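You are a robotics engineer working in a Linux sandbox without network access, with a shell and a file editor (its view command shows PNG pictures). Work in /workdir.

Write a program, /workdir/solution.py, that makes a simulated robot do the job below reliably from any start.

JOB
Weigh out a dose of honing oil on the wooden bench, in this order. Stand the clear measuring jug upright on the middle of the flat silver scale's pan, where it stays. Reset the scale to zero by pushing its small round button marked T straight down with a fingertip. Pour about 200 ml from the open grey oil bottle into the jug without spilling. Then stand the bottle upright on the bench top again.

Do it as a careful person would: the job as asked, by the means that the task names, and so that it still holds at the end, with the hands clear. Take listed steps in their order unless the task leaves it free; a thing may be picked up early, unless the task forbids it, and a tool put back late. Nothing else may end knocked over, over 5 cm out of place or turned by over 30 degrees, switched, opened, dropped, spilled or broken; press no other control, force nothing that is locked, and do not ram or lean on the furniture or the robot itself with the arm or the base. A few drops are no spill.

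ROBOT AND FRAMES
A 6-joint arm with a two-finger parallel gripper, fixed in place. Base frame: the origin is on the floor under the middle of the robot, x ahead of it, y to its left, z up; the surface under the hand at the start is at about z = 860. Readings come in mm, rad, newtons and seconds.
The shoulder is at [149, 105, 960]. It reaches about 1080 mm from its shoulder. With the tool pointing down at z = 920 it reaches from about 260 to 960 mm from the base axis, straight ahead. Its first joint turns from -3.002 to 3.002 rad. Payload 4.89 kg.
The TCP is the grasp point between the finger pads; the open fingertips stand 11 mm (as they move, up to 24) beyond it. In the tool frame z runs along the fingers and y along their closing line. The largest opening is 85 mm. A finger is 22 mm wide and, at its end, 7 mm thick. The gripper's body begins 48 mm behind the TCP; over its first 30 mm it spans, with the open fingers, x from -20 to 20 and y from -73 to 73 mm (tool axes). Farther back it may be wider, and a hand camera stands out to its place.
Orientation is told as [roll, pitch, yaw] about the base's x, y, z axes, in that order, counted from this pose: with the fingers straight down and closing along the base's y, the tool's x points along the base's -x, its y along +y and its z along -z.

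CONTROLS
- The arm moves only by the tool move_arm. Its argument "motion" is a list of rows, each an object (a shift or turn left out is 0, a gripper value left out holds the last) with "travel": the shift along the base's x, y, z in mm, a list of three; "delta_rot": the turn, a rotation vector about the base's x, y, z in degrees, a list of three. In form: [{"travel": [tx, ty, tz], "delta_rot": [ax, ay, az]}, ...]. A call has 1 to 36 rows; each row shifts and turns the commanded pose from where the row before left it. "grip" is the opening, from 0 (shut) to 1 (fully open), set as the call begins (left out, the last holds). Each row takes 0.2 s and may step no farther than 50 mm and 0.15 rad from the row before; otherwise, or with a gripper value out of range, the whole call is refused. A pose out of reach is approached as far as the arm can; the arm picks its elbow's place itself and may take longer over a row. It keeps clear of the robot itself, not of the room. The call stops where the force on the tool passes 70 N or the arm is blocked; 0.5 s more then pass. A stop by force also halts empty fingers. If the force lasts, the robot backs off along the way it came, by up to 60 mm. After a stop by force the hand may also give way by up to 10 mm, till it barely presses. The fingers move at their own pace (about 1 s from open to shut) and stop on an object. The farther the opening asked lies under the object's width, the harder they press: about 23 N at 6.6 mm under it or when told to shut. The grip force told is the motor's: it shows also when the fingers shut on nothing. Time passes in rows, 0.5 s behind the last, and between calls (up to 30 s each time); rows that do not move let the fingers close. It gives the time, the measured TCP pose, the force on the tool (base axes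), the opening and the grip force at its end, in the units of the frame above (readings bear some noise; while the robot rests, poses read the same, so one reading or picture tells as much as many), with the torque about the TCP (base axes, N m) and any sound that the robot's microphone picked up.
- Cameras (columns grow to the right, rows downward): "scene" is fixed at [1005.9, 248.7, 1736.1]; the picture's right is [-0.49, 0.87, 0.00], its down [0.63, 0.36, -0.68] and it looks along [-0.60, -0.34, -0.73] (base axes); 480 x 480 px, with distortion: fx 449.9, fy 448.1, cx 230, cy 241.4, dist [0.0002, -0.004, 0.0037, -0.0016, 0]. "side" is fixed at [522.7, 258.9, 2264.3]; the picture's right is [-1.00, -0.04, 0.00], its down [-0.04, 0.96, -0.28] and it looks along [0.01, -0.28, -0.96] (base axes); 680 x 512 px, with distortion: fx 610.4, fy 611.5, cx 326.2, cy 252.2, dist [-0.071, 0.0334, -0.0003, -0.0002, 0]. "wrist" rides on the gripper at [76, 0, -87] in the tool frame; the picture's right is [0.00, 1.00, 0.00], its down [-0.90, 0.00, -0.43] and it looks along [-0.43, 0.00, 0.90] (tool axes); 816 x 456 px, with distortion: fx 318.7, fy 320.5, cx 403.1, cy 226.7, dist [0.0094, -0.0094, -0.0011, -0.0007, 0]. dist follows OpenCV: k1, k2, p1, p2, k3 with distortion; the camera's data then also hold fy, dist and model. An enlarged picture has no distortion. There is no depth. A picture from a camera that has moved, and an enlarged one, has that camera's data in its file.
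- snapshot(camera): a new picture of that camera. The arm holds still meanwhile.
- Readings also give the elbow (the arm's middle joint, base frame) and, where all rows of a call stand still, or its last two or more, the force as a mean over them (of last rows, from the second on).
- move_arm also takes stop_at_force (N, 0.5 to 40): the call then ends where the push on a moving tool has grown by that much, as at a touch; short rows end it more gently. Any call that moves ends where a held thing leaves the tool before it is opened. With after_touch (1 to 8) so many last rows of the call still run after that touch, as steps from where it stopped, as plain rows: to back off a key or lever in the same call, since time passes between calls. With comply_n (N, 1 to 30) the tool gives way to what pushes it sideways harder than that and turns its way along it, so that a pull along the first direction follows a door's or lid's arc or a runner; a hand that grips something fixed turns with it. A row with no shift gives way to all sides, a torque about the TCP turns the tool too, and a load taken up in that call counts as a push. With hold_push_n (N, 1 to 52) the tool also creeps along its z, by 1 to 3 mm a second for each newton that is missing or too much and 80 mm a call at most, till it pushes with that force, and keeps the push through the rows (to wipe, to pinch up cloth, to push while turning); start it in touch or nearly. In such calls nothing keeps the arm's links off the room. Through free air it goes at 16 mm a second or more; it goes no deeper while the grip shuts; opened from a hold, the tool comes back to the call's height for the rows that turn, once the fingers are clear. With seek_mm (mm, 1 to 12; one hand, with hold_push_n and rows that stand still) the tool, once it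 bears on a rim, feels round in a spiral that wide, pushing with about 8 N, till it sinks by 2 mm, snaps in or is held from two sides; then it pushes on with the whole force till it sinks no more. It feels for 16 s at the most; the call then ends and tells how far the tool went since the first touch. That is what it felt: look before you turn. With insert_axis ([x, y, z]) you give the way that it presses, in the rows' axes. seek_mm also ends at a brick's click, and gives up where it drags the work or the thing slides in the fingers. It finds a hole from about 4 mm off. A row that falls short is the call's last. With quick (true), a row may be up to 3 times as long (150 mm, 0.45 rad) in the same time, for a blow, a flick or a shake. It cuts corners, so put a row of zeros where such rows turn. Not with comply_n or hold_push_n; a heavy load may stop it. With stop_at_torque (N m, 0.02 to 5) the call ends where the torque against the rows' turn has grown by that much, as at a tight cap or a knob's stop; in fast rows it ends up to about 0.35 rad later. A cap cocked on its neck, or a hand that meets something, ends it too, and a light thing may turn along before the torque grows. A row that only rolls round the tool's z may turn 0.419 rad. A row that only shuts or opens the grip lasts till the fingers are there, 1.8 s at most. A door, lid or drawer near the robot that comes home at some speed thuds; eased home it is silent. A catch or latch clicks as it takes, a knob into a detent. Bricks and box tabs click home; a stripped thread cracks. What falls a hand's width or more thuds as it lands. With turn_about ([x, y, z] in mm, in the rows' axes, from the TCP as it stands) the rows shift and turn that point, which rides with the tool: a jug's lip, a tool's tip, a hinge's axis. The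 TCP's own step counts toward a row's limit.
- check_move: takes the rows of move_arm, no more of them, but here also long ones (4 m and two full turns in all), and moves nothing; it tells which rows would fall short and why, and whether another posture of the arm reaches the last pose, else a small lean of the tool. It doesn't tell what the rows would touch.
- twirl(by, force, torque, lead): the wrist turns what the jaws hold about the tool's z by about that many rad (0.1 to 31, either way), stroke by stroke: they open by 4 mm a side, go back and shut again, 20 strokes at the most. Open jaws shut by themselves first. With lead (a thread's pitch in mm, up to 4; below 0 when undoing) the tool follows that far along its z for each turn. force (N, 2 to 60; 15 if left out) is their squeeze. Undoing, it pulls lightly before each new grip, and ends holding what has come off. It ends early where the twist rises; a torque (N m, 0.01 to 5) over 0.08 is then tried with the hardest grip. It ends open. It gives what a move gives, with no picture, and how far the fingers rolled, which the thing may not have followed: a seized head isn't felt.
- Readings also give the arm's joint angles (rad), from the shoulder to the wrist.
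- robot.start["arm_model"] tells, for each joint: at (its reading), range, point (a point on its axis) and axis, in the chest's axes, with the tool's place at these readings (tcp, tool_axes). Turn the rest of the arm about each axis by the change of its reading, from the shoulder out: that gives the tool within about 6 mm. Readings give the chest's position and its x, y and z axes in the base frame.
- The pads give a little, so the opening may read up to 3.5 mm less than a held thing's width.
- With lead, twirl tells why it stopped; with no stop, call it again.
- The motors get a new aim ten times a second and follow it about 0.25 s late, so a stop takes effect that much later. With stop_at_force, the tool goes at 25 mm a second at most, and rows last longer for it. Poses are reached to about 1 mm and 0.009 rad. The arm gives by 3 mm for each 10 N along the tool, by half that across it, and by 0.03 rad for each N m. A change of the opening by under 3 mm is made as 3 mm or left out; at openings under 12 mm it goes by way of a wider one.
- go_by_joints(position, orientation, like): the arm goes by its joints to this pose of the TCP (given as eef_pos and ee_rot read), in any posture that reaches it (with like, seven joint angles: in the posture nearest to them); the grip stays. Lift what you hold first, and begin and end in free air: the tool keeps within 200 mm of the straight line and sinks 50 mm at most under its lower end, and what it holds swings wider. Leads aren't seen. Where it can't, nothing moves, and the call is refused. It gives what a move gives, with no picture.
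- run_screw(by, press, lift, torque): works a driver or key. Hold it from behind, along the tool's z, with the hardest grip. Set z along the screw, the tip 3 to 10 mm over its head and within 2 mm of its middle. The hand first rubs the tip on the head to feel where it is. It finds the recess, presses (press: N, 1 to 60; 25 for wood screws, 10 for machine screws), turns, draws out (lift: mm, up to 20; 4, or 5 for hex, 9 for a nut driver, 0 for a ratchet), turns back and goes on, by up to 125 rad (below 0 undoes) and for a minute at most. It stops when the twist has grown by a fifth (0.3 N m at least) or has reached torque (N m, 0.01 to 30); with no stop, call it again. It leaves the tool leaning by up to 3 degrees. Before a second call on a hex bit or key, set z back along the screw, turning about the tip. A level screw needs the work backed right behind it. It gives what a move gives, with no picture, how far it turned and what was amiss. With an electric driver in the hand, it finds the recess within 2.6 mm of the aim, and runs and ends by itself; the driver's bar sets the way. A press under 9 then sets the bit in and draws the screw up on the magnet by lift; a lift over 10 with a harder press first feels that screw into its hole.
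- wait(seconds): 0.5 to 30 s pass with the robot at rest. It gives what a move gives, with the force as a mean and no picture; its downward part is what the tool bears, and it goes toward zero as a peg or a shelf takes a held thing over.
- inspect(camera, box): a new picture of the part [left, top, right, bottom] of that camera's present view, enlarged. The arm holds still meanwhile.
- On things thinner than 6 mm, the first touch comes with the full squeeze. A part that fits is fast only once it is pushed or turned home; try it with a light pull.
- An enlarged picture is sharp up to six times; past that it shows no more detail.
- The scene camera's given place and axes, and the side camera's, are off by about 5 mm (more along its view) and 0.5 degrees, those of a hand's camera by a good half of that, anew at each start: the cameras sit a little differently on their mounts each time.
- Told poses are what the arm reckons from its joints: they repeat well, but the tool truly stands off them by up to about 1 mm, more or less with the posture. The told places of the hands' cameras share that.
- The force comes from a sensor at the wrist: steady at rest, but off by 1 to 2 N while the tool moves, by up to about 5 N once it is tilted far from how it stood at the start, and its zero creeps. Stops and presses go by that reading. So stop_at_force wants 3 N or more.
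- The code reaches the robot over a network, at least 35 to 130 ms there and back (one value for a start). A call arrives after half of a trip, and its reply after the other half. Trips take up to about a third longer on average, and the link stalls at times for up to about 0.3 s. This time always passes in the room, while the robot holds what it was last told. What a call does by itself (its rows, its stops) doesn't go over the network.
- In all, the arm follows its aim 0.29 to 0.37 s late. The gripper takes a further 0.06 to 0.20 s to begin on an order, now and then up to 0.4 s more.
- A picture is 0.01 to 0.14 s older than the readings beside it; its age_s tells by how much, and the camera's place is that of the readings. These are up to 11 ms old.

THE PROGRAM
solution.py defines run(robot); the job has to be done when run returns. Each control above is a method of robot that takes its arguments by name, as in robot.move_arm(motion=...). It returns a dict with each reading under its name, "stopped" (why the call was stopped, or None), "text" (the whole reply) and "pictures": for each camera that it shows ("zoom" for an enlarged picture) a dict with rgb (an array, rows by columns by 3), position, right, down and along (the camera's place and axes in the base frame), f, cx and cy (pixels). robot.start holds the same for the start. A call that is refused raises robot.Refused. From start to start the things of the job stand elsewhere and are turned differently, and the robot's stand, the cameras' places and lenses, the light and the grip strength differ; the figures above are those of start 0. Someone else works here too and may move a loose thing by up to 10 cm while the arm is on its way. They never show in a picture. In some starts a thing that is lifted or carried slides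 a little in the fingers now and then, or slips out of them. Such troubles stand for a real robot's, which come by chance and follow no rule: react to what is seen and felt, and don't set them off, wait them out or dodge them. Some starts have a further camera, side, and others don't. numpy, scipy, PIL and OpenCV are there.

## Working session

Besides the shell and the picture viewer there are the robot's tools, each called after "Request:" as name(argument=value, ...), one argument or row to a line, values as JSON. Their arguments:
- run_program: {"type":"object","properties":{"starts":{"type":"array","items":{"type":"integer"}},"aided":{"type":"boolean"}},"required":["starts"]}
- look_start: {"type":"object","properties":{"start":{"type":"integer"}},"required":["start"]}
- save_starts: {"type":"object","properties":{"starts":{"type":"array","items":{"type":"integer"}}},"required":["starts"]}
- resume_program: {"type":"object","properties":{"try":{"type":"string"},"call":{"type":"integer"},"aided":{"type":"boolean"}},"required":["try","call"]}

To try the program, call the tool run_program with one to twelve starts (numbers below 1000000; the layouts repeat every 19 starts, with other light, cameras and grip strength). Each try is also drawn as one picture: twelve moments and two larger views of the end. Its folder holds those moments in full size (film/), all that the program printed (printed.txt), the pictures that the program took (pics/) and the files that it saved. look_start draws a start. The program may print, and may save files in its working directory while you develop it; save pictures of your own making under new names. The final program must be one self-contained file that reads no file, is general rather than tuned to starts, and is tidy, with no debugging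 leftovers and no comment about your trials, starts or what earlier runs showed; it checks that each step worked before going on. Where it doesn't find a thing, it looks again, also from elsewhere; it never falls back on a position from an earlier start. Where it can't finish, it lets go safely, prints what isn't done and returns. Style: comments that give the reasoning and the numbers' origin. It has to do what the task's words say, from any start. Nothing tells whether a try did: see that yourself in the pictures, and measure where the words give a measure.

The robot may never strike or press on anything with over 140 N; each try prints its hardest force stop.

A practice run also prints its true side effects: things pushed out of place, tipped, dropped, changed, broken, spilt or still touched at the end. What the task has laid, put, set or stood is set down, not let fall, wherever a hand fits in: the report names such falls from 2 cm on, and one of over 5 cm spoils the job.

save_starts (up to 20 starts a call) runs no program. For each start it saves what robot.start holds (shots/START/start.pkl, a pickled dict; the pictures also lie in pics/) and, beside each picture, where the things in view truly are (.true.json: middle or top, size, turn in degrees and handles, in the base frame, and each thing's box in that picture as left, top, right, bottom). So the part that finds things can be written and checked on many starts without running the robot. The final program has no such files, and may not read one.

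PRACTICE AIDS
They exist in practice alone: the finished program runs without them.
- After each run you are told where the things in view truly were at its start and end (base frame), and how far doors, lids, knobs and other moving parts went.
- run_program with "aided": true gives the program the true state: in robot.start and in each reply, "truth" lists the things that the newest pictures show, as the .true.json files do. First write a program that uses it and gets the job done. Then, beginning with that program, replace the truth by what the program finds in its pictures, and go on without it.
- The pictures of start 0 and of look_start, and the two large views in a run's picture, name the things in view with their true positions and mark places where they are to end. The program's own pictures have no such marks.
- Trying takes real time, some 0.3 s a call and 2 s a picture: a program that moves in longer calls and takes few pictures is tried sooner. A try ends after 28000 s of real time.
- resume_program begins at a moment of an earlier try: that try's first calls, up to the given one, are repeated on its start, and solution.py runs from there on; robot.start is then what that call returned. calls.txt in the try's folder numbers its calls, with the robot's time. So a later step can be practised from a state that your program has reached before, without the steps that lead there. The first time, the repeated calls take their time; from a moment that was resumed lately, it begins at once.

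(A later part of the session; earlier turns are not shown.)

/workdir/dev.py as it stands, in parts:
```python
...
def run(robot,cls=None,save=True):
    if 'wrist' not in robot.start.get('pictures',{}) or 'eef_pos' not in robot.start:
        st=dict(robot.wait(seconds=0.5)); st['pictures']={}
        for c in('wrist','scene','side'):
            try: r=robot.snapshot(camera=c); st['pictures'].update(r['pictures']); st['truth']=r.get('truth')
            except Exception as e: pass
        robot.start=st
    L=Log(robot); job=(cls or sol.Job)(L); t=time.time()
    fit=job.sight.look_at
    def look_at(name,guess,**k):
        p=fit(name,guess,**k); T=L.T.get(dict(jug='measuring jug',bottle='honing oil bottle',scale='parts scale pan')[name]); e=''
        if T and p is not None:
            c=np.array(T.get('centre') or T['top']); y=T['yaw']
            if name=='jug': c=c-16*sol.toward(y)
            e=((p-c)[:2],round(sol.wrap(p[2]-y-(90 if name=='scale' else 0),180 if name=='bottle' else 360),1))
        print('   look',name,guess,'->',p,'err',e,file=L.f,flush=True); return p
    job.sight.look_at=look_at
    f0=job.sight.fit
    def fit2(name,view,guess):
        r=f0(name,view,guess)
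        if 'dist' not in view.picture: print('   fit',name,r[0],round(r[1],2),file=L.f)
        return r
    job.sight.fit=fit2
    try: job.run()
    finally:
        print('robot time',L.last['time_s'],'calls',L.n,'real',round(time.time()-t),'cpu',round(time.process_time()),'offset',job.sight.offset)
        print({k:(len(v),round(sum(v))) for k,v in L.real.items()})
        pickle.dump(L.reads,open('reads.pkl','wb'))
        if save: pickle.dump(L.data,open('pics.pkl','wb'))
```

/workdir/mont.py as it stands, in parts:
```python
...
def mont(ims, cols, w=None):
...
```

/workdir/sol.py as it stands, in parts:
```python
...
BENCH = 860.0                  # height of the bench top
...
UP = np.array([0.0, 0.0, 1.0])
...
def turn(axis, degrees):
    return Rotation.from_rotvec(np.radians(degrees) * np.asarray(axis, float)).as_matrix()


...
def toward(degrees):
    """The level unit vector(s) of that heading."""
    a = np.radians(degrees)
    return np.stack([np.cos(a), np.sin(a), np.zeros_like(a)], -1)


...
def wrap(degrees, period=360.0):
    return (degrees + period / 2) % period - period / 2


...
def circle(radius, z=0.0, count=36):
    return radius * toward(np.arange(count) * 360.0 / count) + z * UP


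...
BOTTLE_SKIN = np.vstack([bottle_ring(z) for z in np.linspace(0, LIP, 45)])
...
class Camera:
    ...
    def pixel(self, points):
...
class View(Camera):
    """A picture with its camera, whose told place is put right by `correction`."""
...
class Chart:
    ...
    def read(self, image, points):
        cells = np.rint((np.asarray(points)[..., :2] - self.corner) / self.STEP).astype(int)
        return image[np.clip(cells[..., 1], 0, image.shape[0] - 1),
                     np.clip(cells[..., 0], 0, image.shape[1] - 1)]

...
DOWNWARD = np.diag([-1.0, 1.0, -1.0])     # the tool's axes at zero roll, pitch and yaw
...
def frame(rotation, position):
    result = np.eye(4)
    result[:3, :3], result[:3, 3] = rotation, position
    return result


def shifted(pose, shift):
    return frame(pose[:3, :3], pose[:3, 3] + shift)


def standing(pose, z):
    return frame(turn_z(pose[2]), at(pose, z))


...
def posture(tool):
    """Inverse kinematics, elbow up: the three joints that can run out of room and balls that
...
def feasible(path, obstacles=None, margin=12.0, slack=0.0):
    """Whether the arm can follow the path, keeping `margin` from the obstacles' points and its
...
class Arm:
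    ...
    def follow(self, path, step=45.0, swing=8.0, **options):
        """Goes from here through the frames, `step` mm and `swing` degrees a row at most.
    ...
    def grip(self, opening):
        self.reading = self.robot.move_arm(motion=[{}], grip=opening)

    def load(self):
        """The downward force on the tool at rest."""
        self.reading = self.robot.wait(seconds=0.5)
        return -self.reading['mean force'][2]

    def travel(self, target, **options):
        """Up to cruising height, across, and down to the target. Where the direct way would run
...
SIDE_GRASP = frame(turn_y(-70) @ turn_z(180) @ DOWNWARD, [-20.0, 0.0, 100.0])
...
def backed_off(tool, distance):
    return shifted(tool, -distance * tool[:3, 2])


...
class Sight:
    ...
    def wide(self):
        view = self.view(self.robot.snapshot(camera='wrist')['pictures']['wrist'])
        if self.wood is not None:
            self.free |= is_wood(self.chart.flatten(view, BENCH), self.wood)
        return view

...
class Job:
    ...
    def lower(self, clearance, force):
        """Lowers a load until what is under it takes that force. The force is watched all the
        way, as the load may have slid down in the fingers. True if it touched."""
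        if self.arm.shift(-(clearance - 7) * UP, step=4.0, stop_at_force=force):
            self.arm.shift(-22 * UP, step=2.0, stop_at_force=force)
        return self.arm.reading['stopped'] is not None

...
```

View /workdir/v/a.png

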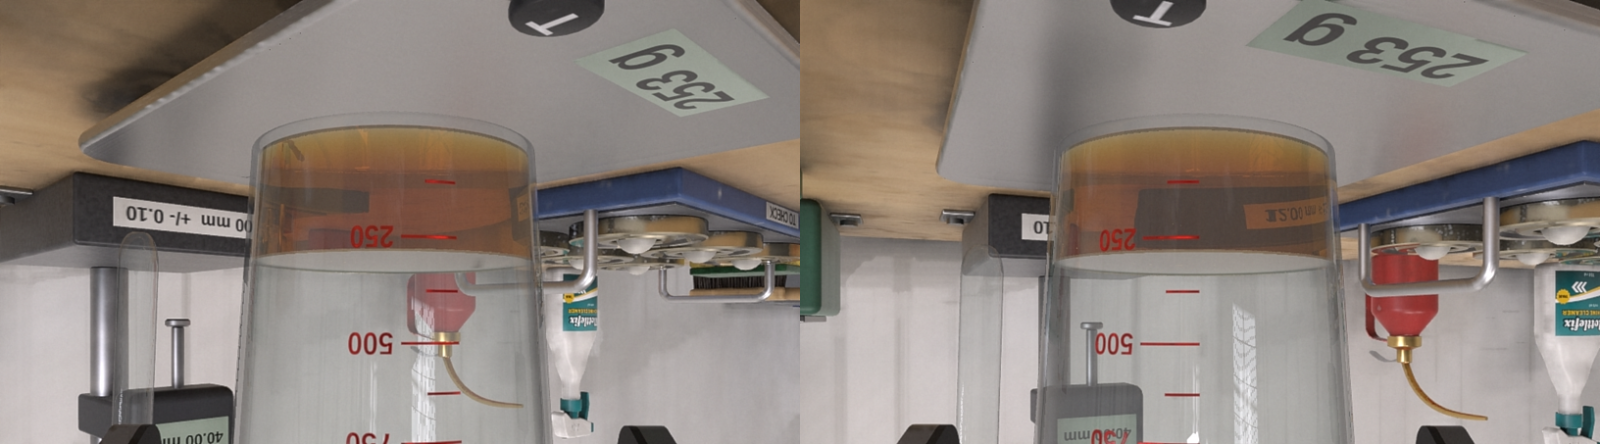

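View /workdir/v/b.png

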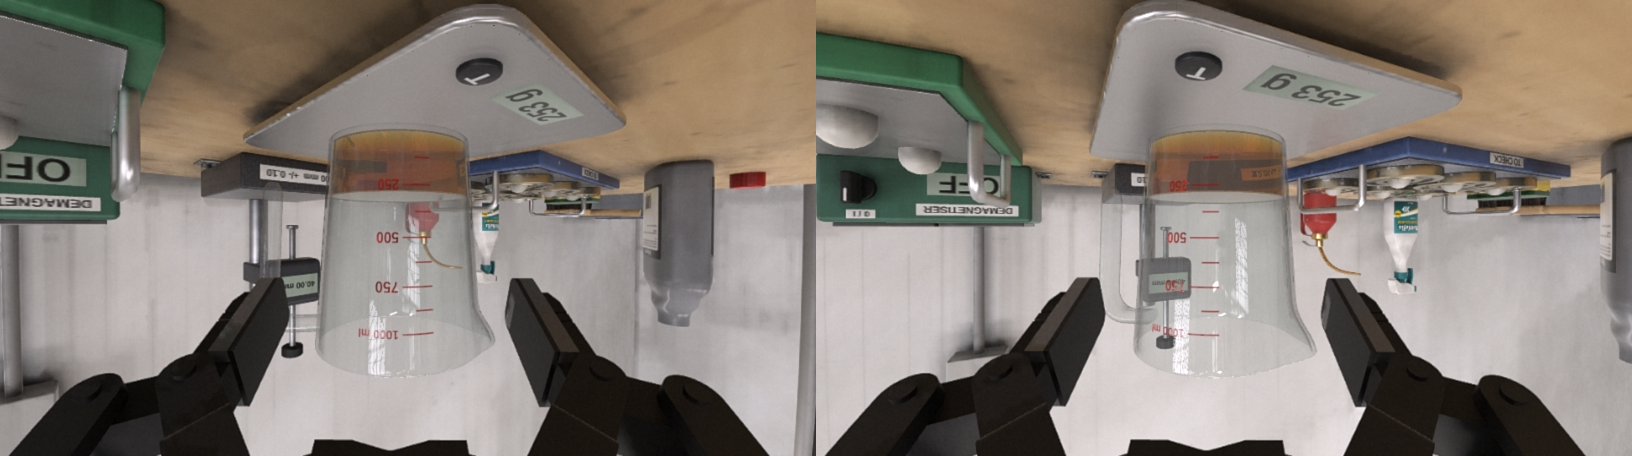

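```bash
cd /workdir && python - <<'E'
import cv2,numpy as np
for n,x0 in(('199_zoom',445),('203_zoom',395)):
    a=cv2.imread(f'/workdir/runs/015_start0/pics/{n}.png').astype(float)
    col=a[:,x0-4:x0+5].mean(1)
    print(n)
    for y in list(range(182,190))+list(range(238,262))+list(range(293,301)): print(y,col[y].round(),end=' | ')
    print()
E
```

```text
199_zoom
182 [ 60.  73. 113.] | 183 [ 52.  63. 127.] | 184 [ 39.  47. 142.] | 185 [ 33.  39. 147.] | 186 [ 40.  48. 138.] | 187 [ 55.  65. 124.] | 188 [ 61.  74. 111.] | 189 [ 62.  77. 106.] | 238 [ 59.  71. 108.] | 239 [ 53.  63. 121.] | 240 [ 38.  48. 152.] | 241 [ 42.  51. 195.] | 242 [ 40.  50. 188.] | 243 [ 43.  54. 148.] | 244 [ 56.  68. 119.] | 245 [ 62.  74. 105.] | 246 [ 64.  76. 103.] | 247 [ 63.  76. 102.] | 248 [ 62.  75. 102.] | 249 [ 62.  75. 103.] | 250 [ 62.  75. 104.] | 251 [ 63.  76. 104.] | 252 [ 62.  76. 104.] | 253 [ 65.  79. 105.] | 254 [ 83. 100. 122.] | 255 [ 93. 111. 129.] | 256 [105. 120. 133.] | 257 [135. 144. 154.] | 258 [137. 144. 151.] | 259 [138. 144. 150.] | 260 [139. 144. 150.] | 261 [139. 145. 151.] | 293 [101. 102. 146.] | 294 [102. 102. 155.] | 295 [ 73.  73. 143.] | 296 [ 27.  28. 112.] | 297 [ 33.  33. 116.] | 298 [ 79.  79. 148.] | 299 [104. 104. 158.] | 300 [103. 103. 150.] | 
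203_zoom
182 [ 60.  71. 104.] | 183 [ 57.  67. 121.] | 184 [ 33.  41. 126.] | 185 [ 16.  23. 123.] | 186 [ 32.  39. 125.] | 187 [ 54.  62. 118.] | 188 [ 58.  67. 101.] | 189 [60. 70. 95.] | 238 [59. 65. 82.] | 239 [51. 57. 95.] | 240 [ 41.  47. 130.] | 241 [ 38.  46. 177.] | 242 [ 45.  53. 194.] | 243 [ 37.  44. 146.] | 244 [ 48.  54. 105.] | 245 [57. 62. 83.] | 246 [59. 65. 78.] | 247 [60. 65. 78.] | 248 [61. 67. 78.] | 249 [61. 67. 80.] | 250 [62. 68. 82.] | 251 [60. 66. 81.] | 252 [57. 65. 80.] | 253 [56. 66. 84.] | 254 [ 76.  90. 109.] | 255 [ 92. 110. 128.] | 256 [ 97. 115. 130.] | 257 [124. 137. 147.] | 258 [140. 148. 156.] | 259 [140. 146. 153.] | 260 [140. 146. 152.] | 261 [140. 146. 152.] | 293 [171. 174. 176.] | 294 [172. 175. 183.] | 295 [161. 164. 192.] | 296 [ 89.  92. 153.] | 297 [ 36.  39. 117.] | 298 [ 78.  80. 143.] | 299 [158. 161. 190.] | 300 [174. 178. 186.] | 
```

```bash
cd /workdir && cat > solution.py <<'E'
import sys; sys.path.insert(0,'/workdir')
import dev, sol, numpy as np
from sol import *
class J(sol.Job):
    def run(s):
        arm=s.arm; first=True
        for x,z in ((-20,112),(-20,86),(-20,100)):
            s.sight.wide()
            t=s.robot.T['honing oil bottle']; B=np.array([*t['centre'][:2],70+wrap(t['yaw']-70,180)])
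            grasp=standing(B,BENCH)@frame(SIDE_GRASP[:3,:3],[x,0,z]); ready=backed_off(grasp,85)
            if first: arm.travel(shifted(ready,100*UP),grip=1.0); first=False
            arm.follow([ready],step=25.); arm.follow([grasp],step=5.,stop_at_force=6.); arm.grip(0.); s.sight.wide()
            up=shifted(grasp,70*UP); tilt=lambda a: frame(turn(toward(B[2]+90),a)@up[:3,:3],up[:3,3])
            arm.follow([up],step=25.); s.sight.wide(); done=[]
            for a in (20,32,42,52,62):
                arm.follow([tilt(a)],swing=5.); s.sight.wide(); done.append(a)
                t=s.robot.T['honing oil bottle']; print(z,a,t.get('tilt'),flush=True)
                if t.get('tilt',0)<a-9: break
            arm.follow([up],swing=7.); s.sight.wide(); print('back',s.robot.T['honing oil bottle'].get('tilt'))
            arm.follow([shifted(grasp,22*UP)],step=25.); s.lower(22,7.)
            arm.grip(1.); arm.follow([backed_off(arm.tool,85)],step=15.)
def run(robot): dev.run(robot,J)
E
python - <<'E'
s=open('/workdir/dev.py').read()
s=s.replace("if 'wrist' not in robot.start.get('pictures',{}) or","if 'scene' not in robot.start.get('pictures',{}) or")
open('/workdir/dev.py','w').write(s)
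import sys; sys.path.insert(0,'/workdir')
from sol import *
B=np.array([600,195,71.])
for z in(86,112):
    grasp=standing(B,BENCH)@frame(SIDE_GRASP[:3,:3],[-20,0,z]); up=shifted(grasp,70*UP)
    print(feasible([backed_off(grasp,85),grasp,up,frame(turn(toward(B[2]+90),62)@up[:3,:3],up[:3,3])]), (posture(grasp)[1][:,2]-posture(grasp)[2]).round())
E
```

```text
True [ 927.  938.  946.  927.  938.  946.  938.  951.  967.  983.  991. 1029.
  983.  990.  993.  990.  990. 1055. 1120. 1185. 1250.]
True [ 953.  964.  972.  953.  964.  972.  964.  977.  993. 1009. 1017. 1055.
 1009. 1016. 1019. 1016. 1016. 1077. 1138. 1199. 1261.]
```

Request:
resume_program(
  try="013_start0",
  call=41,
  aided=true,
)

```text
start 0: the program ran to its end; ended at 154 s after 71 calls; force stops 0; side effects: none; picture: runs/016_start0/film.png
truly, at the start (base frame, mm): measuring jug middle [503.0, -449.0, 932.0], turned 89.0 degrees; parts scale pan top [718.0, -206.0, 878.0], turned -90.0 degrees; parts scale tare button middle [614.0, -261.0, 879.0], slid to -0.0 (shut 0.0, open 2.0); honing oil bottle middle [600.0, 195.0, 971.0], turned -109.0 degrees; checking bench top top [790.0, -180.0, 860.0], turned 90.0 degrees
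truly, at the end (base frame, mm): measuring jug middle [728.0, -217.0, 950.0], turned -46.0 degrees; parts scale pan top [718.0, -206.0, 878.0], turned -90.0 degrees; parts scale tare button middle [614.0, -261.0, 879.0], slid to -0.0 (shut 0.0, open 2.0); honing oil bottle middle [612.0, 228.0, 971.0], turned -111.0 degrees; checking bench top top [790.0, -180.0, 860.0], turned 90.0 degrees; honed gear blank middle [741.0, 129.0, 884.0], turned 140.0 degrees; honed gear blank middle [741.0, 29.0, 884.0], turned 110.0 degrees; honed gear blank middle [741.0, 229.0, 884.0], turned 90.0 degrees; blue peg tray middle [790.0, 129.0, 893.0], turned -90.0 degrees; lid middle [530.0, 350.0, 871.0], turned 90.0 degrees; honed gear blank middle [839.0, 129.0, 884.0], turned -70.0 degrees; honed gear blank middle [839.0, 29.0, 884.0], turned -20.0 degrees; honed gear blank middle [839.0, 229.0, 884.0], turned -120.0 degrees; sponge middle [790.0, 374.0, 876.0]; parts scale middle [700.0, -206.0, 869.0], turned -90.0 degrees
truly, parts that move: parts scale tare button slides from 0 (shut) to 2 (open) mm: -0 at the start, -0 to -0 on the way, -0 at the end
112 20 14
112 32 19
back 9
86 20 20
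86 32 32
86 42 42
86 52 52
86 62 62
back 0
100 20 19
100 32 25
100 42 35
100 52 46
100 62 55
back 6
robot time 154.4 calls 67 real 171 cpu 1 offset [0. 0. 0.]
{'snapshot': (24, 29), 'move_arm': (43, 142)}
```

```bash
cd /workdir; grep -v "inspect\|snapshot" runs/016*/log.txt | cut -c1-200
```

```text
2 follow<travel 18 t 79.9 [568.2, 100.3, 1101.4] F [0.7, 3.1, 1.0] M [-0.29, 0.02, -0.04] gap 85.1 0.1    
3 follow 5 t 81.6 [567.2, 101.2, 1000.4] F [-0.2, 3.4, 1.8] M [-0.41, 0.01, -0.16] gap 85.1 0.1     tle [  7.   1. 103.] tilt 0 foot 860.0
4 follow 17 t 85.7 [592.9, 175.6, 972.3] F [0.2, 2.8, 2.3] M [-0.41, 0.08, -0.06] gap 85.1 0.1     tle [ 6.  0. 20.] tilt 0 foot 860.0
5 grip 1 t 87.9 [592.7, 175.6, 972.3] F [0.02, 2.82, 3.43] M [-0.31, 0.06, -0.21] gap 57.2 23.1     tle [ 6.  1. 20.] tilt 0 foot 860.0
7 follow 3 t 89.3 [594.0, 176.0, 1041.5] F [0.8, 3.1, -8.3] M [-0.46, 0.1, -0.04] gap 57.2 22.5     tle [ 7.  0. 20.] tilt 1 foot 928.0
9 follow 4 t 90.9 [593.7, 176.3, 1041.4] F [0.5, 2.2, -8.0] M [-0.42, 0.14, -0.02] gap 57.2 22.9     tle [ 6. -0. 21.] tilt 14 foot 911.0
11 follow 3 t 92.3 [593.2, 175.9, 1042.6] F [0.3, 2.0, -8.3] M [-0.39, 0.07, -0.03] gap 57.2 22.3     tle [ 7.  1. 21.] tilt 19 foot 906.0
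13 follow 5 t 94.1 [594.0, 175.5, 1041.7] F [0.9, 3.2, -7.9] M [-0.6, 0.15, 0.0] gap 57.2 22.8     tle [ 6.  0. 21.] tilt 10 foot 920.0
15 follow 2 t 95.4 [593.0, 176.2, 994.3] F [0.3, 3.1, -6.9] M [-0.63, 0.16, -0.08] gap 57.2 22.4     tle [ 7.  1. 21.] tilt 9 foot 874.0
16 follow<shift<lower 4 t 97.0 [593.4, 176.4, 978.6] F [1.0, 3.1, -7.4] M [-0.61, 0.18, 0.0] gap 57.2 22.9     tle [ 7.  0. 21.] tilt 9 foot 858.0
17 follow<shift<lower 11 t 98.3 [593.4, 176.8, 977.4] F [0.5, 3.3, -6.6] M [-0.62, 0.13, -0.07] gap 57.2 23.0  stopped in row 4: the force on the tool changed by as much as was aske   tle [ 7.  0. 21.
18 grip 1 t 99.8 [593.4, 176.8, 977.5] F [0.76, 2.88, 0.0] M [-0.32, 0.11, 0.09] gap 84.7 0.1     tle [ 7. -1. 40.] tilt 0 foot 860.0
19 follow 6 t 101.8 [566.6, 101.0, 1006.3] F [0.4, 3.0, 2.1] M [-0.39, 0.08, -0.06] gap 84.7 0.2     tle [  7.  -0. 125.] tilt 0 foot 860.0
21 follow 2 t 103.1 [569.1, 122.5, 974.8] F [0.6, 2.7, 1.8] M [-0.37, 0.07, -0.06] gap 84.7 0.0     tle [31.  0. 95.] tilt 0 foot 860.0
22 follow 17 t 107.2 [597.7, 197.1, 946.4] F [0.3, 3.2, 1.2] M [-0.27, 0.0, -0.12] gap 84.7 0.0     tle [30.  1. 10.] tilt 0 foot 860.0
23 grip 1 t 109.4 [597.6, 197.0, 946.6] F [0.6, 3.32, 1.61] M [-0.29, 0.01, -0.08] gap 57.2 23.1     tle [30.  1. 10.] tilt 0 foot 860.0
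25 follow 3 t 110.8 [598.3, 196.0, 1015.3] F [0.4, 3.4, -7.4] M [-0.55, 0.16, -0.11] gap 57.2 22.8     tle [30.  0. 10.] tilt 0 foot 928.0
27 follow 4 t 112.4 [599.1, 196.5, 1016.2] F [0.4, 2.6, -7.8] M [-0.55, 0.14, -0.02] gap 57.2 22.7     tle [30.  0. 10.] tilt 20 foot 908.0
29 follow 3 t 113.8 [598.5, 197.3, 1015.9] F [0.5, 1.3, -7.8] M [-0.36, 0.14, 0.04] gap 57.2 23.0     tle [30.  0. 10.] tilt 32 foot 901.0
31 follow 2 t 115.0 [598.8, 195.9, 1015.5] F [0.4, 1.3, -7.8] M [-0.35, 0.15, 0.01] gap 57.2 22.3     tle [30.  0. 10.] tilt 42 foot 899.0
33 follow 3 t 116.4 [598.1, 196.7, 1017.0] F [0.6, 1.6, -7.4] M [-0.34, 0.16, 0.02] gap 57.2 23.6     tle [30.  0. 10.] tilt 52 foot 902.0
35 follow 3 t 117.8 [598.8, 195.9, 1015.4] F [-0.2, 0.1, -8.7] M [-0.08, 0.0, -0.01] gap 57.2 23.3     tle [30.  1.  9.] tilt 62 foot 906.0
37 follow 9 t 120.8 [598.9, 197.0, 1016.2] F [0.8, 3.3, -8.1] M [-0.47, 0.12, -0.06] gap 57.2 23.0     tle [30.  0. 11.] tilt 0 foot 929.0
39 follow 2 t 122.0 [597.6, 196.5, 968.6] F [1.1, 2.8, -7.7] M [-0.51, 0.18, -0.01] gap 57.2 23.1     tle [30.  1. 11.] tilt 0 foot 881.0
40 follow<shift<lower 4 t 123.5 [597.9, 196.5, 953.5] F [0.9, 3.1, -7.4] M [-0.57, 0.18, 0.01] gap 57.2 22.6     tle [30.  1. 11.] tilt 0 foot 867.0
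41 follow<shift<lower 11 t 125.4 [598.1, 196.7, 946.9] F [0.8, 3.5, -6.4] M [-0.4, 0.16, -0.01] gap 57.2 22.9  stopped in row 6: the force on the tool changed by as much as was aske   tle [30.  0. 10.
42 grip 1 t 126.7 [598.1, 196.7, 947.0] F [0.44, 3.22, -0.47] M [-0.31, 0.06, -0.04] gap 85.1 0.1     tle [29.  1. 11.] tilt 0 foot 860.0
43 follow 6 t 128.6 [568.1, 122.9, 976.0] F [0.8, 3.1, 1.1] M [-0.28, 0.08, -0.05] gap 85.1 0.0     tle [29.  2. 96.] tilt 0 foot 860.0
45 follow 1 t 129.8 [570.8, 121.9, 988.9] F [0.6, 3.0, 0.9] M [-0.28, 0.06, -0.04] gap 84.7 0.1     tle [ 18.   1. 100.] tilt 0 foot 860.0
46 follow 17 t 133.9 [599.6, 196.7, 960.1] F [0.6, 2.4, 1.7] M [-0.29, 0.09, -0.01] gap 84.7 0.0     tle [17.  0. 15.] tilt 0 foot 860.0
47 grip 1 t 136.0 [599.7, 196.9, 960.2] F [-0.84, 2.11, 1.53] M [-0.34, 0.1, 0.0] gap 57.2 22.2     tle [18.  0. 14.] tilt 0 foot 860.0
49 follow 3 t 137.4 [599.9, 196.1, 1029.0] F [0.4, 3.1, -7.9] M [-0.5, 0.09, -0.1] gap 57.2 23.3     tle [17.  0. 14.] tilt 0 foot 929.0
51 follow 4 t 139.1 [600.4, 196.3, 1030.3] F [-0.1, 2.7, -8.5] M [-0.45, 0.02, -0.09] gap 57.2 22.7     tle [17.  1. 15.] tilt 19 foot 910.0
53 follow 3 t 140.4 [599.3, 196.6, 1030.4] F [0.7, 2.2, -7.1] M [-0.48, 0.14, 0.01] gap 57.2 22.6     tle [17. -0. 14.] tilt 25 foot 904.0
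55 follow 2 t 141.7 [599.7, 196.3, 1029.3] F [0.2, 1.0, -8.1] M [-0.25, 0.03, 0.0] gap 57.2 23.5     tle [17.  1. 14.] tilt 35 foot 900.0
57 follow 3 t 143.1 [600.1, 195.6, 1030.2] F [-0.2, 1.0, -8.2] M [-0.18, -0.03, 0.0] gap 57.2 22.8     tle [17.  1. 14.] tilt 46 foot 902.0
59 follow 2 t 144.2 [600.2, 197.5, 1030.6] F [0.5, 0.3, -9.2] M [-0.02, 0.04, 0.0] gap 57.2 23.4     tle [16.  0. 14.] tilt 55 foot 907.0
61 follow 9 t 147.0 [600.4, 195.8, 1029.1] F [0.7, 4.3, -7.2] M [-0.59, 0.16, -0.07] gap 57.2 23.0     tle [17.  1. 15.] tilt 6 foot 923.0
63 follow 2 t 148.2 [599.3, 196.4, 982.2] F [1.0, 3.3, -7.6] M [-0.56, 0.16, 0.02] gap 57.2 23.0     tle [17.  0. 14.] tilt 7 foot 876.0
64 follow<shift<lower 4 t 149.7 [599.5, 196.9, 967.2] F [0.7, 3.5, -8.0] M [-0.51, 0.15, -0.05] gap 57.2 22.7     tle [16.  1. 14.] tilt 7 foot 861.0
65 follow<shift<lower 11 t 151.2 [599.1, 196.7, 964.3] F [0.4, 2.8, -7.8] M [-0.51, 0.15, -0.02] gap 57.2 22.8  stopped in row 5: the force on the tool changed by as much as was aske   tle [17.  0. 14
66 grip 1 t 152.5 [599.1, 196.6, 964.4] F [0.64, 3.34, -0.7] M [-0.34, 0.06, -0.06] gap 85.1 0.1     tle [18.  1. 30.] tilt 0 foot 860.0
67 follow 6 t 154.4 [570.7, 121.6, 992.6] F [1.3, 3.7, 1.7] M [-0.39, 0.11, 0.0] gap 85.1 0.0     tle [ 18.   0. 115.] tilt 0 foot 860.0
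```

```bash
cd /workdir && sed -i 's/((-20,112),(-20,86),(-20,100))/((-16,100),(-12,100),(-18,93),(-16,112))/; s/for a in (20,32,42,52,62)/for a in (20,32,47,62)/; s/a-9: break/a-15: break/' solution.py
```

```text
(no output)
```

Request:
resume_program(
  try="013_start0",
  call=41,
  aided=true,
)

```text
start 0: the program ran to its end; ended at 184 s after 93 calls; force stops 0; side effects: none; picture: runs/017_start0/film.png
truly, at the start (base frame, mm): measuring jug middle [503.0, -449.0, 932.0], turned 89.0 degrees; parts scale pan top [718.0, -206.0, 878.0], turned -90.0 degrees; parts scale tare button middle [614.0, -261.0, 879.0], slid to -0.0 (shut 0.0, open 2.0); honing oil bottle middle [600.0, 195.0, 971.0], turned -109.0 degrees; checking bench top top [790.0, -180.0, 860.0], turned 90.0 degrees
truly, at the end (base frame, mm): measuring jug middle [728.0, -217.0, 950.0], turned -46.0 degrees; parts scale pan top [718.0, -206.0, 878.0], turned -90.0 degrees; parts scale tare button middle [614.0, -261.0, 879.0], slid to -0.0 (shut 0.0, open 2.0); honing oil bottle middle [609.0, 217.0, 971.0], turned -108.0 degrees; checking bench top top [790.0, -180.0, 860.0], turned 90.0 degrees; honed gear blank middle [741.0, 129.0, 884.0], turned 140.0 degrees; honed gear blank middle [741.0, 29.0, 884.0], turned 110.0 degrees; honed gear blank middle [741.0, 229.0, 884.0], turned 90.0 degrees; blue peg tray middle [790.0, 129.0, 893.0], turned -90.0 degrees; lid middle [530.0, 350.0, 871.0], turned 90.0 degrees; honed gear blank middle [839.0, 129.0, 884.0], turned -70.0 degrees; honed gear blank middle [839.0, 29.0, 884.0], turned -20.0 degrees; honed gear blank middle [839.0, 229.0, 884.0], turned -120.0 degrees; sponge middle [790.0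, 374.0, 876.0]; parts scale middle [700.0, -206.0, 869.0], turned -90.0 degrees
truly, parts that move: parts scale tare button slides from 0 (shut) to 2 (open) mm: -0 at the start, -0 to -0 on the way, -0 at the end
100 20 19
100 32 32
100 47 46
100 62 62
back 1
100 20 20
100 32 32
100 47 46
100 62 61
back 0
93 20 19
93 32 31
93 47 40
93 62 56
back 6
112 20 19
112 32 31
112 47 46
112 62 61
back 0
robot time 184.0 calls 89 real 256 cpu 1 offset [0. 0. 0.]
{'snapshot': (32, 40), 'move_arm': (57, 216)}
```

```bash
cd /workdir; grep -v "inspect\|snapshot" runs/017*/log.txt | cut -c1-220
```

```text
2 follow<travel 18 t 79.9 [569.6, 105.4, 1089.7] F [0.3, 3.3, 1.6] M [-0.36, 0.03, -0.09] gap 85.1 0.1    
3 follow 5 t 81.6 [568.7, 104.2, 988.5] F [0.7, 3.5, 1.7] M [-0.4, 0.07, -0.04] gap 85.1 0.1     tle [16.  0. 96.] tilt 0 foot 860.0
4 follow 17 t 85.7 [593.9, 179.7, 960.0] F [-1.1, 1.1, 4.7] M [-0.46, 0.11, -0.05] gap 85.1 0.1     tle [16.  1. 12.] tilt 0 foot 860.0
5 grip 1 t 87.9 [593.7, 179.8, 959.8] F [0.87, 1.37, 2.23] M [-0.4, 0.04, -0.1] gap 57.2 23.2     tle [17.  1. 12.] tilt 0 foot 860.0
7 follow 3 t 89.3 [595.6, 180.4, 1030.2] F [1.0, 3.4, -8.1] M [-0.47, 0.09, -0.01] gap 57.2 22.7     tle [17.  0. 11.] tilt 0 foot 930.0
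9 follow 4 t 90.9 [594.6, 179.2, 1029.9] F [0.9, 2.0, -7.8] M [-0.44, 0.14, 0.02] gap 57.2 22.9     tle [17. -0. 12.] tilt 19 foot 911.0
11 follow 3 t 92.3 [594.8, 179.7, 1030.3] F [0.7, 1.6, -8.1] M [-0.32, 0.1, 0.03] gap 57.2 22.3     tle [17.  0. 12.] tilt 32 foot 906.0
13 follow 4 t 93.9 [594.8, 180.4, 1028.9] F [0.2, 1.7, -8.2] M [-0.27, 0.02, -0.02] gap 57.2 22.7     tle [17.  1. 11.] tilt 46 foot 905.0
15 follow 4 t 95.5 [595.3, 180.2, 1030.4] F [-0.4, 0.0, -8.2] M [0.03, -0.08, 0.0] gap 57.2 22.4     tle [16. -0. 12.] tilt 62 foot 917.0
17 follow 9 t 98.4 [594.1, 179.7, 1030.8] F [0.5, 3.6, -8.3] M [-0.42, 0.06, -0.06] gap 57.2 23.0     tle [17.  0. 12.] tilt 0 foot 931.0
19 follow 2 t 99.6 [594.7, 180.1, 982.2] F [0.0, 3.1, -7.7] M [-0.49, 0.08, -0.08] gap 57.2 22.5     tle [17. -0. 12.] tilt 0 foot 882.0
20 follow<shift<lower 4 t 101.1 [594.5, 180.4, 966.8] F [0.9, 2.9, -7.7] M [-0.47, 0.11, 0.0] gap 57.2 23.0     tle [16.  0. 12.] tilt 0 foot 866.0
21 follow<shift<lower 11 t 103.0 [594.5, 179.9, 959.8] F [0.5, 2.9, -6.3] M [-0.45, 0.13, -0.03] gap 57.2 23.1  stopped in row 7: the force on the tool changed by as much as was aske   tle [17.  1. 12.] tilt 0 foot 860.0
22 grip 1 t 104.5 [594.7, 180.3, 960.0] F [0.52, 3.33, -0.43] M [-0.32, 0.05, -0.07] gap 85.1 0.1     tle [16.  1. 12.] tilt 0 foot 860.0
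23 follow 6 t 106.5 [568.5, 104.5, 989.3] F [0.3, 3.5, 0.7] M [-0.25, 0.01, -0.09] gap 85.1 0.0     tle [16.  1. 97.] tilt 0 foot 860.0
25 follow 1 t 107.5 [571.4, 109.6, 989.3] F [0.2, 3.2, 1.3] M [-0.32, 0.05, -0.09] gap 85.1 0.0     tle [14. -0. 92.] tilt 0 foot 860.0
26 follow 17 t 111.9 [596.3, 182.6, 961.6] F [1.0, 3.1, 1.8] M [-0.38, 0.09, 0.0] gap 85.1 0.1  stopped in row 17: the force on the tool changed by as much as was ask   tle [14.  0. 12.] tilt 0 foot 860.0
27 grip 1 t 114.0 [596.0, 182.5, 960.8] F [0.72, 3.89, 1.7] M [-0.37, 0.04, -0.13] gap 57.2 22.5     tle [15.  1. 12.] tilt 0 foot 860.0
29 follow 3 t 115.4 [597.5, 183.9, 1030.5] F [-0.1, 3.4, -8.1] M [-0.44, 0.06, -0.13] gap 57.2 23.1     tle [16. -0. 12.] tilt 1 foot 929.0
31 follow 4 t 117.0 [597.0, 185.0, 1029.6] F [0.4, 2.3, -7.8] M [-0.45, 0.09, -0.02] gap 57.2 22.6     tle [16.  1. 12.] tilt 20 foot 909.0
33 follow 3 t 118.4 [597.2, 184.7, 1029.8] F [0.2, 1.2, -7.6] M [-0.32, 0.07, 0.01] gap 57.2 23.6     tle [16.  1. 12.] tilt 32 foot 904.0
35 follow 3 t 119.8 [596.8, 183.9, 1030.7] F [0.0, 1.2, -8.3] M [-0.18, 0.03, -0.02] gap 57.2 23.3     tle [16.  1. 12.] tilt 46 foot 907.0
37 follow 4 t 121.4 [597.5, 185.7, 1029.6] F [-0.2, -0.6, -9.1] M [0.15, -0.04, -0.01] gap 57.2 23.0     tle [16. -0. 12.] tilt 61 foot 915.0
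39 follow 9 t 124.0 [597.8, 183.6, 1029.8] F [0.6, 3.4, -7.7] M [-0.54, 0.15, -0.06] gap 57.2 23.1     tle [16.  0. 13.] tilt 0 foot 929.0
41 follow 2 t 125.2 [596.5, 185.5, 982.0] F [0.9, 3.1, -7.7] M [-0.53, 0.12, 0.01] gap 57.2 22.5     tle [16.  1. 12.] tilt 1 foot 880.0
42 follow<shift<lower 4 t 126.8 [596.6, 185.5, 966.4] F [0.7, 3.1, -7.5] M [-0.52, 0.13, -0.02] gap 57.2 23.1     tle [16.  0. 12.] tilt 1 foot 865.0
43 follow<shift<lower 11 t 128.5 [596.6, 185.6, 960.8] F [-0.2, 3.0, -7.0] M [-0.44, 0.07, -0.1] gap 57.2 23.2  stopped in row 6: the force on the tool changed by as much as was aske   tle [16.  1. 13.] tilt 0 foot 860.0
44 grip 1 t 129.8 [596.6, 185.6, 960.9] F [0.41, 3.45, -0.29] M [-0.36, 0.07, -0.08] gap 85.1 0.0     tle [15.  1. 12.] tilt 0 foot 860.0
45 follow 6 t 131.8 [569.6, 109.8, 989.5] F [0.1, 3.1, 1.7] M [-0.35, 0.04, -0.08] gap 85.1 0.1     tle [15.  2. 98.] tilt 0 foot 860.0
47 follow 1 t 132.8 [573.3, 108.3, 982.2] F [0.9, 2.9, 1.4] M [-0.35, 0.05, 0.03] gap 85.1 0.1     tle [23. -0. 95.] tilt 0 foot 860.0
48 follow 17 t 136.9 [596.9, 182.5, 953.0] F [0.4, 2.5, 1.5] M [-0.29, 0.04, -0.04] gap 85.1 0.0     tle [24.  0. 12.] tilt 0 foot 860.0
49 grip 1 t 139.1 [596.7, 182.5, 953.0] F [0.46, 2.66, 1.46] M [-0.3, 0.01, -0.18] gap 57.2 23.3     tle [24.  0. 12.] tilt 0 foot 860.0
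51 follow 3 t 140.5 [597.2, 184.0, 1022.9] F [0.0, 2.9, -7.1] M [-0.57, 0.1, -0.1] gap 57.2 22.5     tle [24.  1. 13.] tilt 0 foot 930.0
53 follow 4 t 142.2 [598.3, 183.7, 1022.5] F [0.5, 2.3, -8.0] M [-0.5, 0.12, -0.01] gap 57.2 23.8     tle [24.  0. 12.] tilt 19 foot 909.0
55 follow 3 t 143.6 [597.2, 184.6, 1023.4] F [0.6, 1.7, -7.5] M [-0.44, 0.12, 0.0] gap 57.2 22.4     tle [24. -0. 11.] tilt 31 foot 903.0
57 follow 3 t 145.0 [597.7, 184.1, 1023.3] F [0.2, 1.4, -8.4] M [-0.27, 0.03, -0.01] gap 57.2 22.4     tle [23.  1. 10.] tilt 40 foot 899.0
59 follow 4 t 146.6 [597.1, 183.6, 1022.0] F [0.6, 0.2, -8.6] M [-0.04, 0.1, 0.01] gap 57.2 23.1     tle [23.  0. 10.] tilt 56 foot 903.0
61 follow 9 t 149.3 [597.4, 183.1, 1023.7] F [0.5, 3.2, -8.0] M [-0.46, 0.07, -0.05] gap 57.2 22.5     tle [24. -0. 11.] tilt 6 foot 925.0
63 follow 2 t 150.6 [597.0, 184.1, 974.5] F [1.6, 3.4, -7.6] M [-0.56, 0.15, 0.08] gap 57.2 22.9     tle [23.  0. 11.] tilt 7 foot 875.0
64 follow<shift<lower 4 t 152.1 [597.5, 183.8, 959.6] F [1.0, 3.6, -7.0] M [-0.62, 0.17, 0.02] gap 57.2 22.4     tle [23. -0. 11.] tilt 7 foot 860.0
65 follow<shift<lower 11 t 153.6 [597.3, 183.4, 957.0] F [0.2, 3.2, -7.8] M [-0.5, 0.09, -0.07] gap 57.2 22.8  stopped in row 5: the force on the tool changed by as much as was aske   tle [23.  0. 11.] tilt 6 foot 858.0
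66 grip 1 t 154.9 [597.2, 184.2, 957.3] F [0.71, 3.34, -0.22] M [-0.4, 0.06, -0.05] gap 85.1 0.0     tle [24.  1. 25.] tilt 0 foot 860.0
67 follow 6 t 156.8 [572.2, 107.8, 986.4] F [0.5, 4.0, 1.0] M [-0.33, 0.02, -0.08] gap 85.1 0.1     tle [ 23.   1. 111.] tilt 0 foot 860.0
69 follow 1 t 157.8 [578.2, 123.5, 1001.1] F [0.5, 3.0, 0.7] M [-0.23, 0.0, -0.06] gap 84.7 0.0     tle [  4.   0. 100.] tilt 0 foot 860.0
70 follow 17 t 161.9 [604.5, 197.6, 972.3] F [1.1, 2.6, 1.7] M [-0.32, 0.07, 0.08] gap 84.7 0.1     tle [ 5. -2. 16.] tilt 0 foot 860.0
71 grip 1 t 164.1 [603.8, 197.7, 972.2] F [-0.7, 3.46, 3.32] M [-0.39, -0.04, -0.04] gap 57.2 22.8     tle [ 6.  1. 16.] tilt 0 foot 860.0
73 follow 3 t 165.5 [603.7, 199.1, 1041.5] F [0.1, 3.3, -7.8] M [-0.48, 0.07, -0.09] gap 57.2 22.8     tle [ 6. -0. 17.] tilt 1 foot 929.0
75 follow 4 t 167.1 [603.3, 198.2, 1042.0] F [0.2, 2.9, -8.0] M [-0.45, 0.04, -0.06] gap 57.2 22.4     tle [ 5.  1. 16.] tilt 19 foot 911.0
77 follow 3 t 168.5 [602.4, 199.0, 1041.5] F [0.0, 1.9, -8.4] M [-0.32, 0.01, -0.02] gap 57.2 23.0     tle [ 6.  0. 17.] tilt 31 foot 906.0
79 follow 4 t 171.0 [602.9, 199.0, 1042.7] F [0.2, 0.9, -8.2] M [-0.1, 0.01, 0.0] gap 57.2 23.2     tle [ 5.  1. 16.] tilt 46 foot 910.0
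81 follow 4 t 172.8 [602.9, 198.5, 1042.3] F [-0.5, 0.8, -8.7] M [0.03, -0.12, -0.01] gap 57.2 22.8     tle [ 5. -0. 16.] tilt 61 foot 922.0
83 follow 9 t 175.4 [602.9, 198.0, 1041.8] F [0.7, 2.9, -8.1] M [-0.45, 0.12, -0.04] gap 57.2 22.4     tle [ 5.  1. 16.] tilt 0 foot 929.0
85 follow 2 t 177.5 [603.7, 198.8, 993.8] F [0.6, 3.3, -7.6] M [-0.53, 0.13, -0.07] gap 57.2 23.0     tle [ 5.  1. 17.] tilt 2 foot 880.0
86 follow<shift<lower 4 t 179.0 [604.0, 199.3, 978.9] F [1.2, 3.0, -8.0] M [-0.46, 0.12, 0.05] gap 57.2 22.9     tle [ 5.  1. 17.] tilt 2 foot 865.0
87 follow<shift<lower 11 t 180.7 [603.5, 198.9, 972.8] F [0.6, 2.8, -8.2] M [-0.43, 0.05, -0.01] gap 57.2 22.8  stopped in row 6: the force on the tool changed by as much as was aske   tle [ 5.  0. 16.] tilt 1 foot 860.0
88 grip 1 t 182.1 [604.0, 199.1, 973.4] F [1.19, 3.25, -0.31] M [-0.37, 0.1, 0.05] gap 85.1 0.0     tle [ 4. -1. 18.] tilt 0 foot 860.0
89 follow 6 t 184.0 [579.4, 123.0, 1001.6] F [0.9, 3.5, 1.3] M [-0.31, 0.07, -0.01] gap 85.1 0.1     tle [  4.  -1. 103.] tilt 0 foot 860.0
```

```bash
cd /workdir && cat > t13.py <<'E'
from sol import *; import pickle,sys; from mont import mont
def tool_of(r): return frame(Rotation.from_euler('xyz',r['ee_rot']).as_matrix()@DOWNWARD,r['eef_pos'])
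def held_pics(run):
    out=[]
    for who,p,T,r in pickle.load(open(f'runs/{run}/pics.pkl','rb')):
        t=T.get('honing oil bottle')
        if 'dist' in p and t:
            tool=tool_of(r); off=(np.array(t['centre'])-tool[:3,3])@tool[:3,:3]
            if np.linalg.norm(off)<60: out.append((p,tool,off,t.get('tilt')))
    return out
if __name__=='__main__':
    H=held_pics('017_start0'); ims=[]
    for i,(x,z) in ((0,(-16,100)),(3,(-16,100)),(15,(-18,93)),(22,(-16,112))):
        p,tool,off,tilt=H[i]; print(off,tilt)
        b=tool@np.linalg.inv(frame(SIDE_GRASP[:3,:3],[x,0,z])); v=View(p); im=np.ascontiguousarray(p['rgb'][...,::-1])
        px=v.pixel(BOTTLE_SKIN@b[:3,:3].T+b[:3,3]).reshape(45,48,2)
        for ring in px:
            for k in(ring[:,0].argmin(),ring[:,0].argmax()): cv2.circle(im,tuple(np.int32(ring[k])),2,(0,0,255),-1)
        ims.append(im)
    cv2.imwrite('v/a.png',mont(ims,2))
E
python t13.py
```

```text
[17.46332076  0.58014077 12.06921143] 0
[16.63723928  0.49150251 12.15650831] 32
[24.92931928  0.61437589 12.25567553] 0
[ 5.69951143 -0.14252921 16.7763302 ] 1
```

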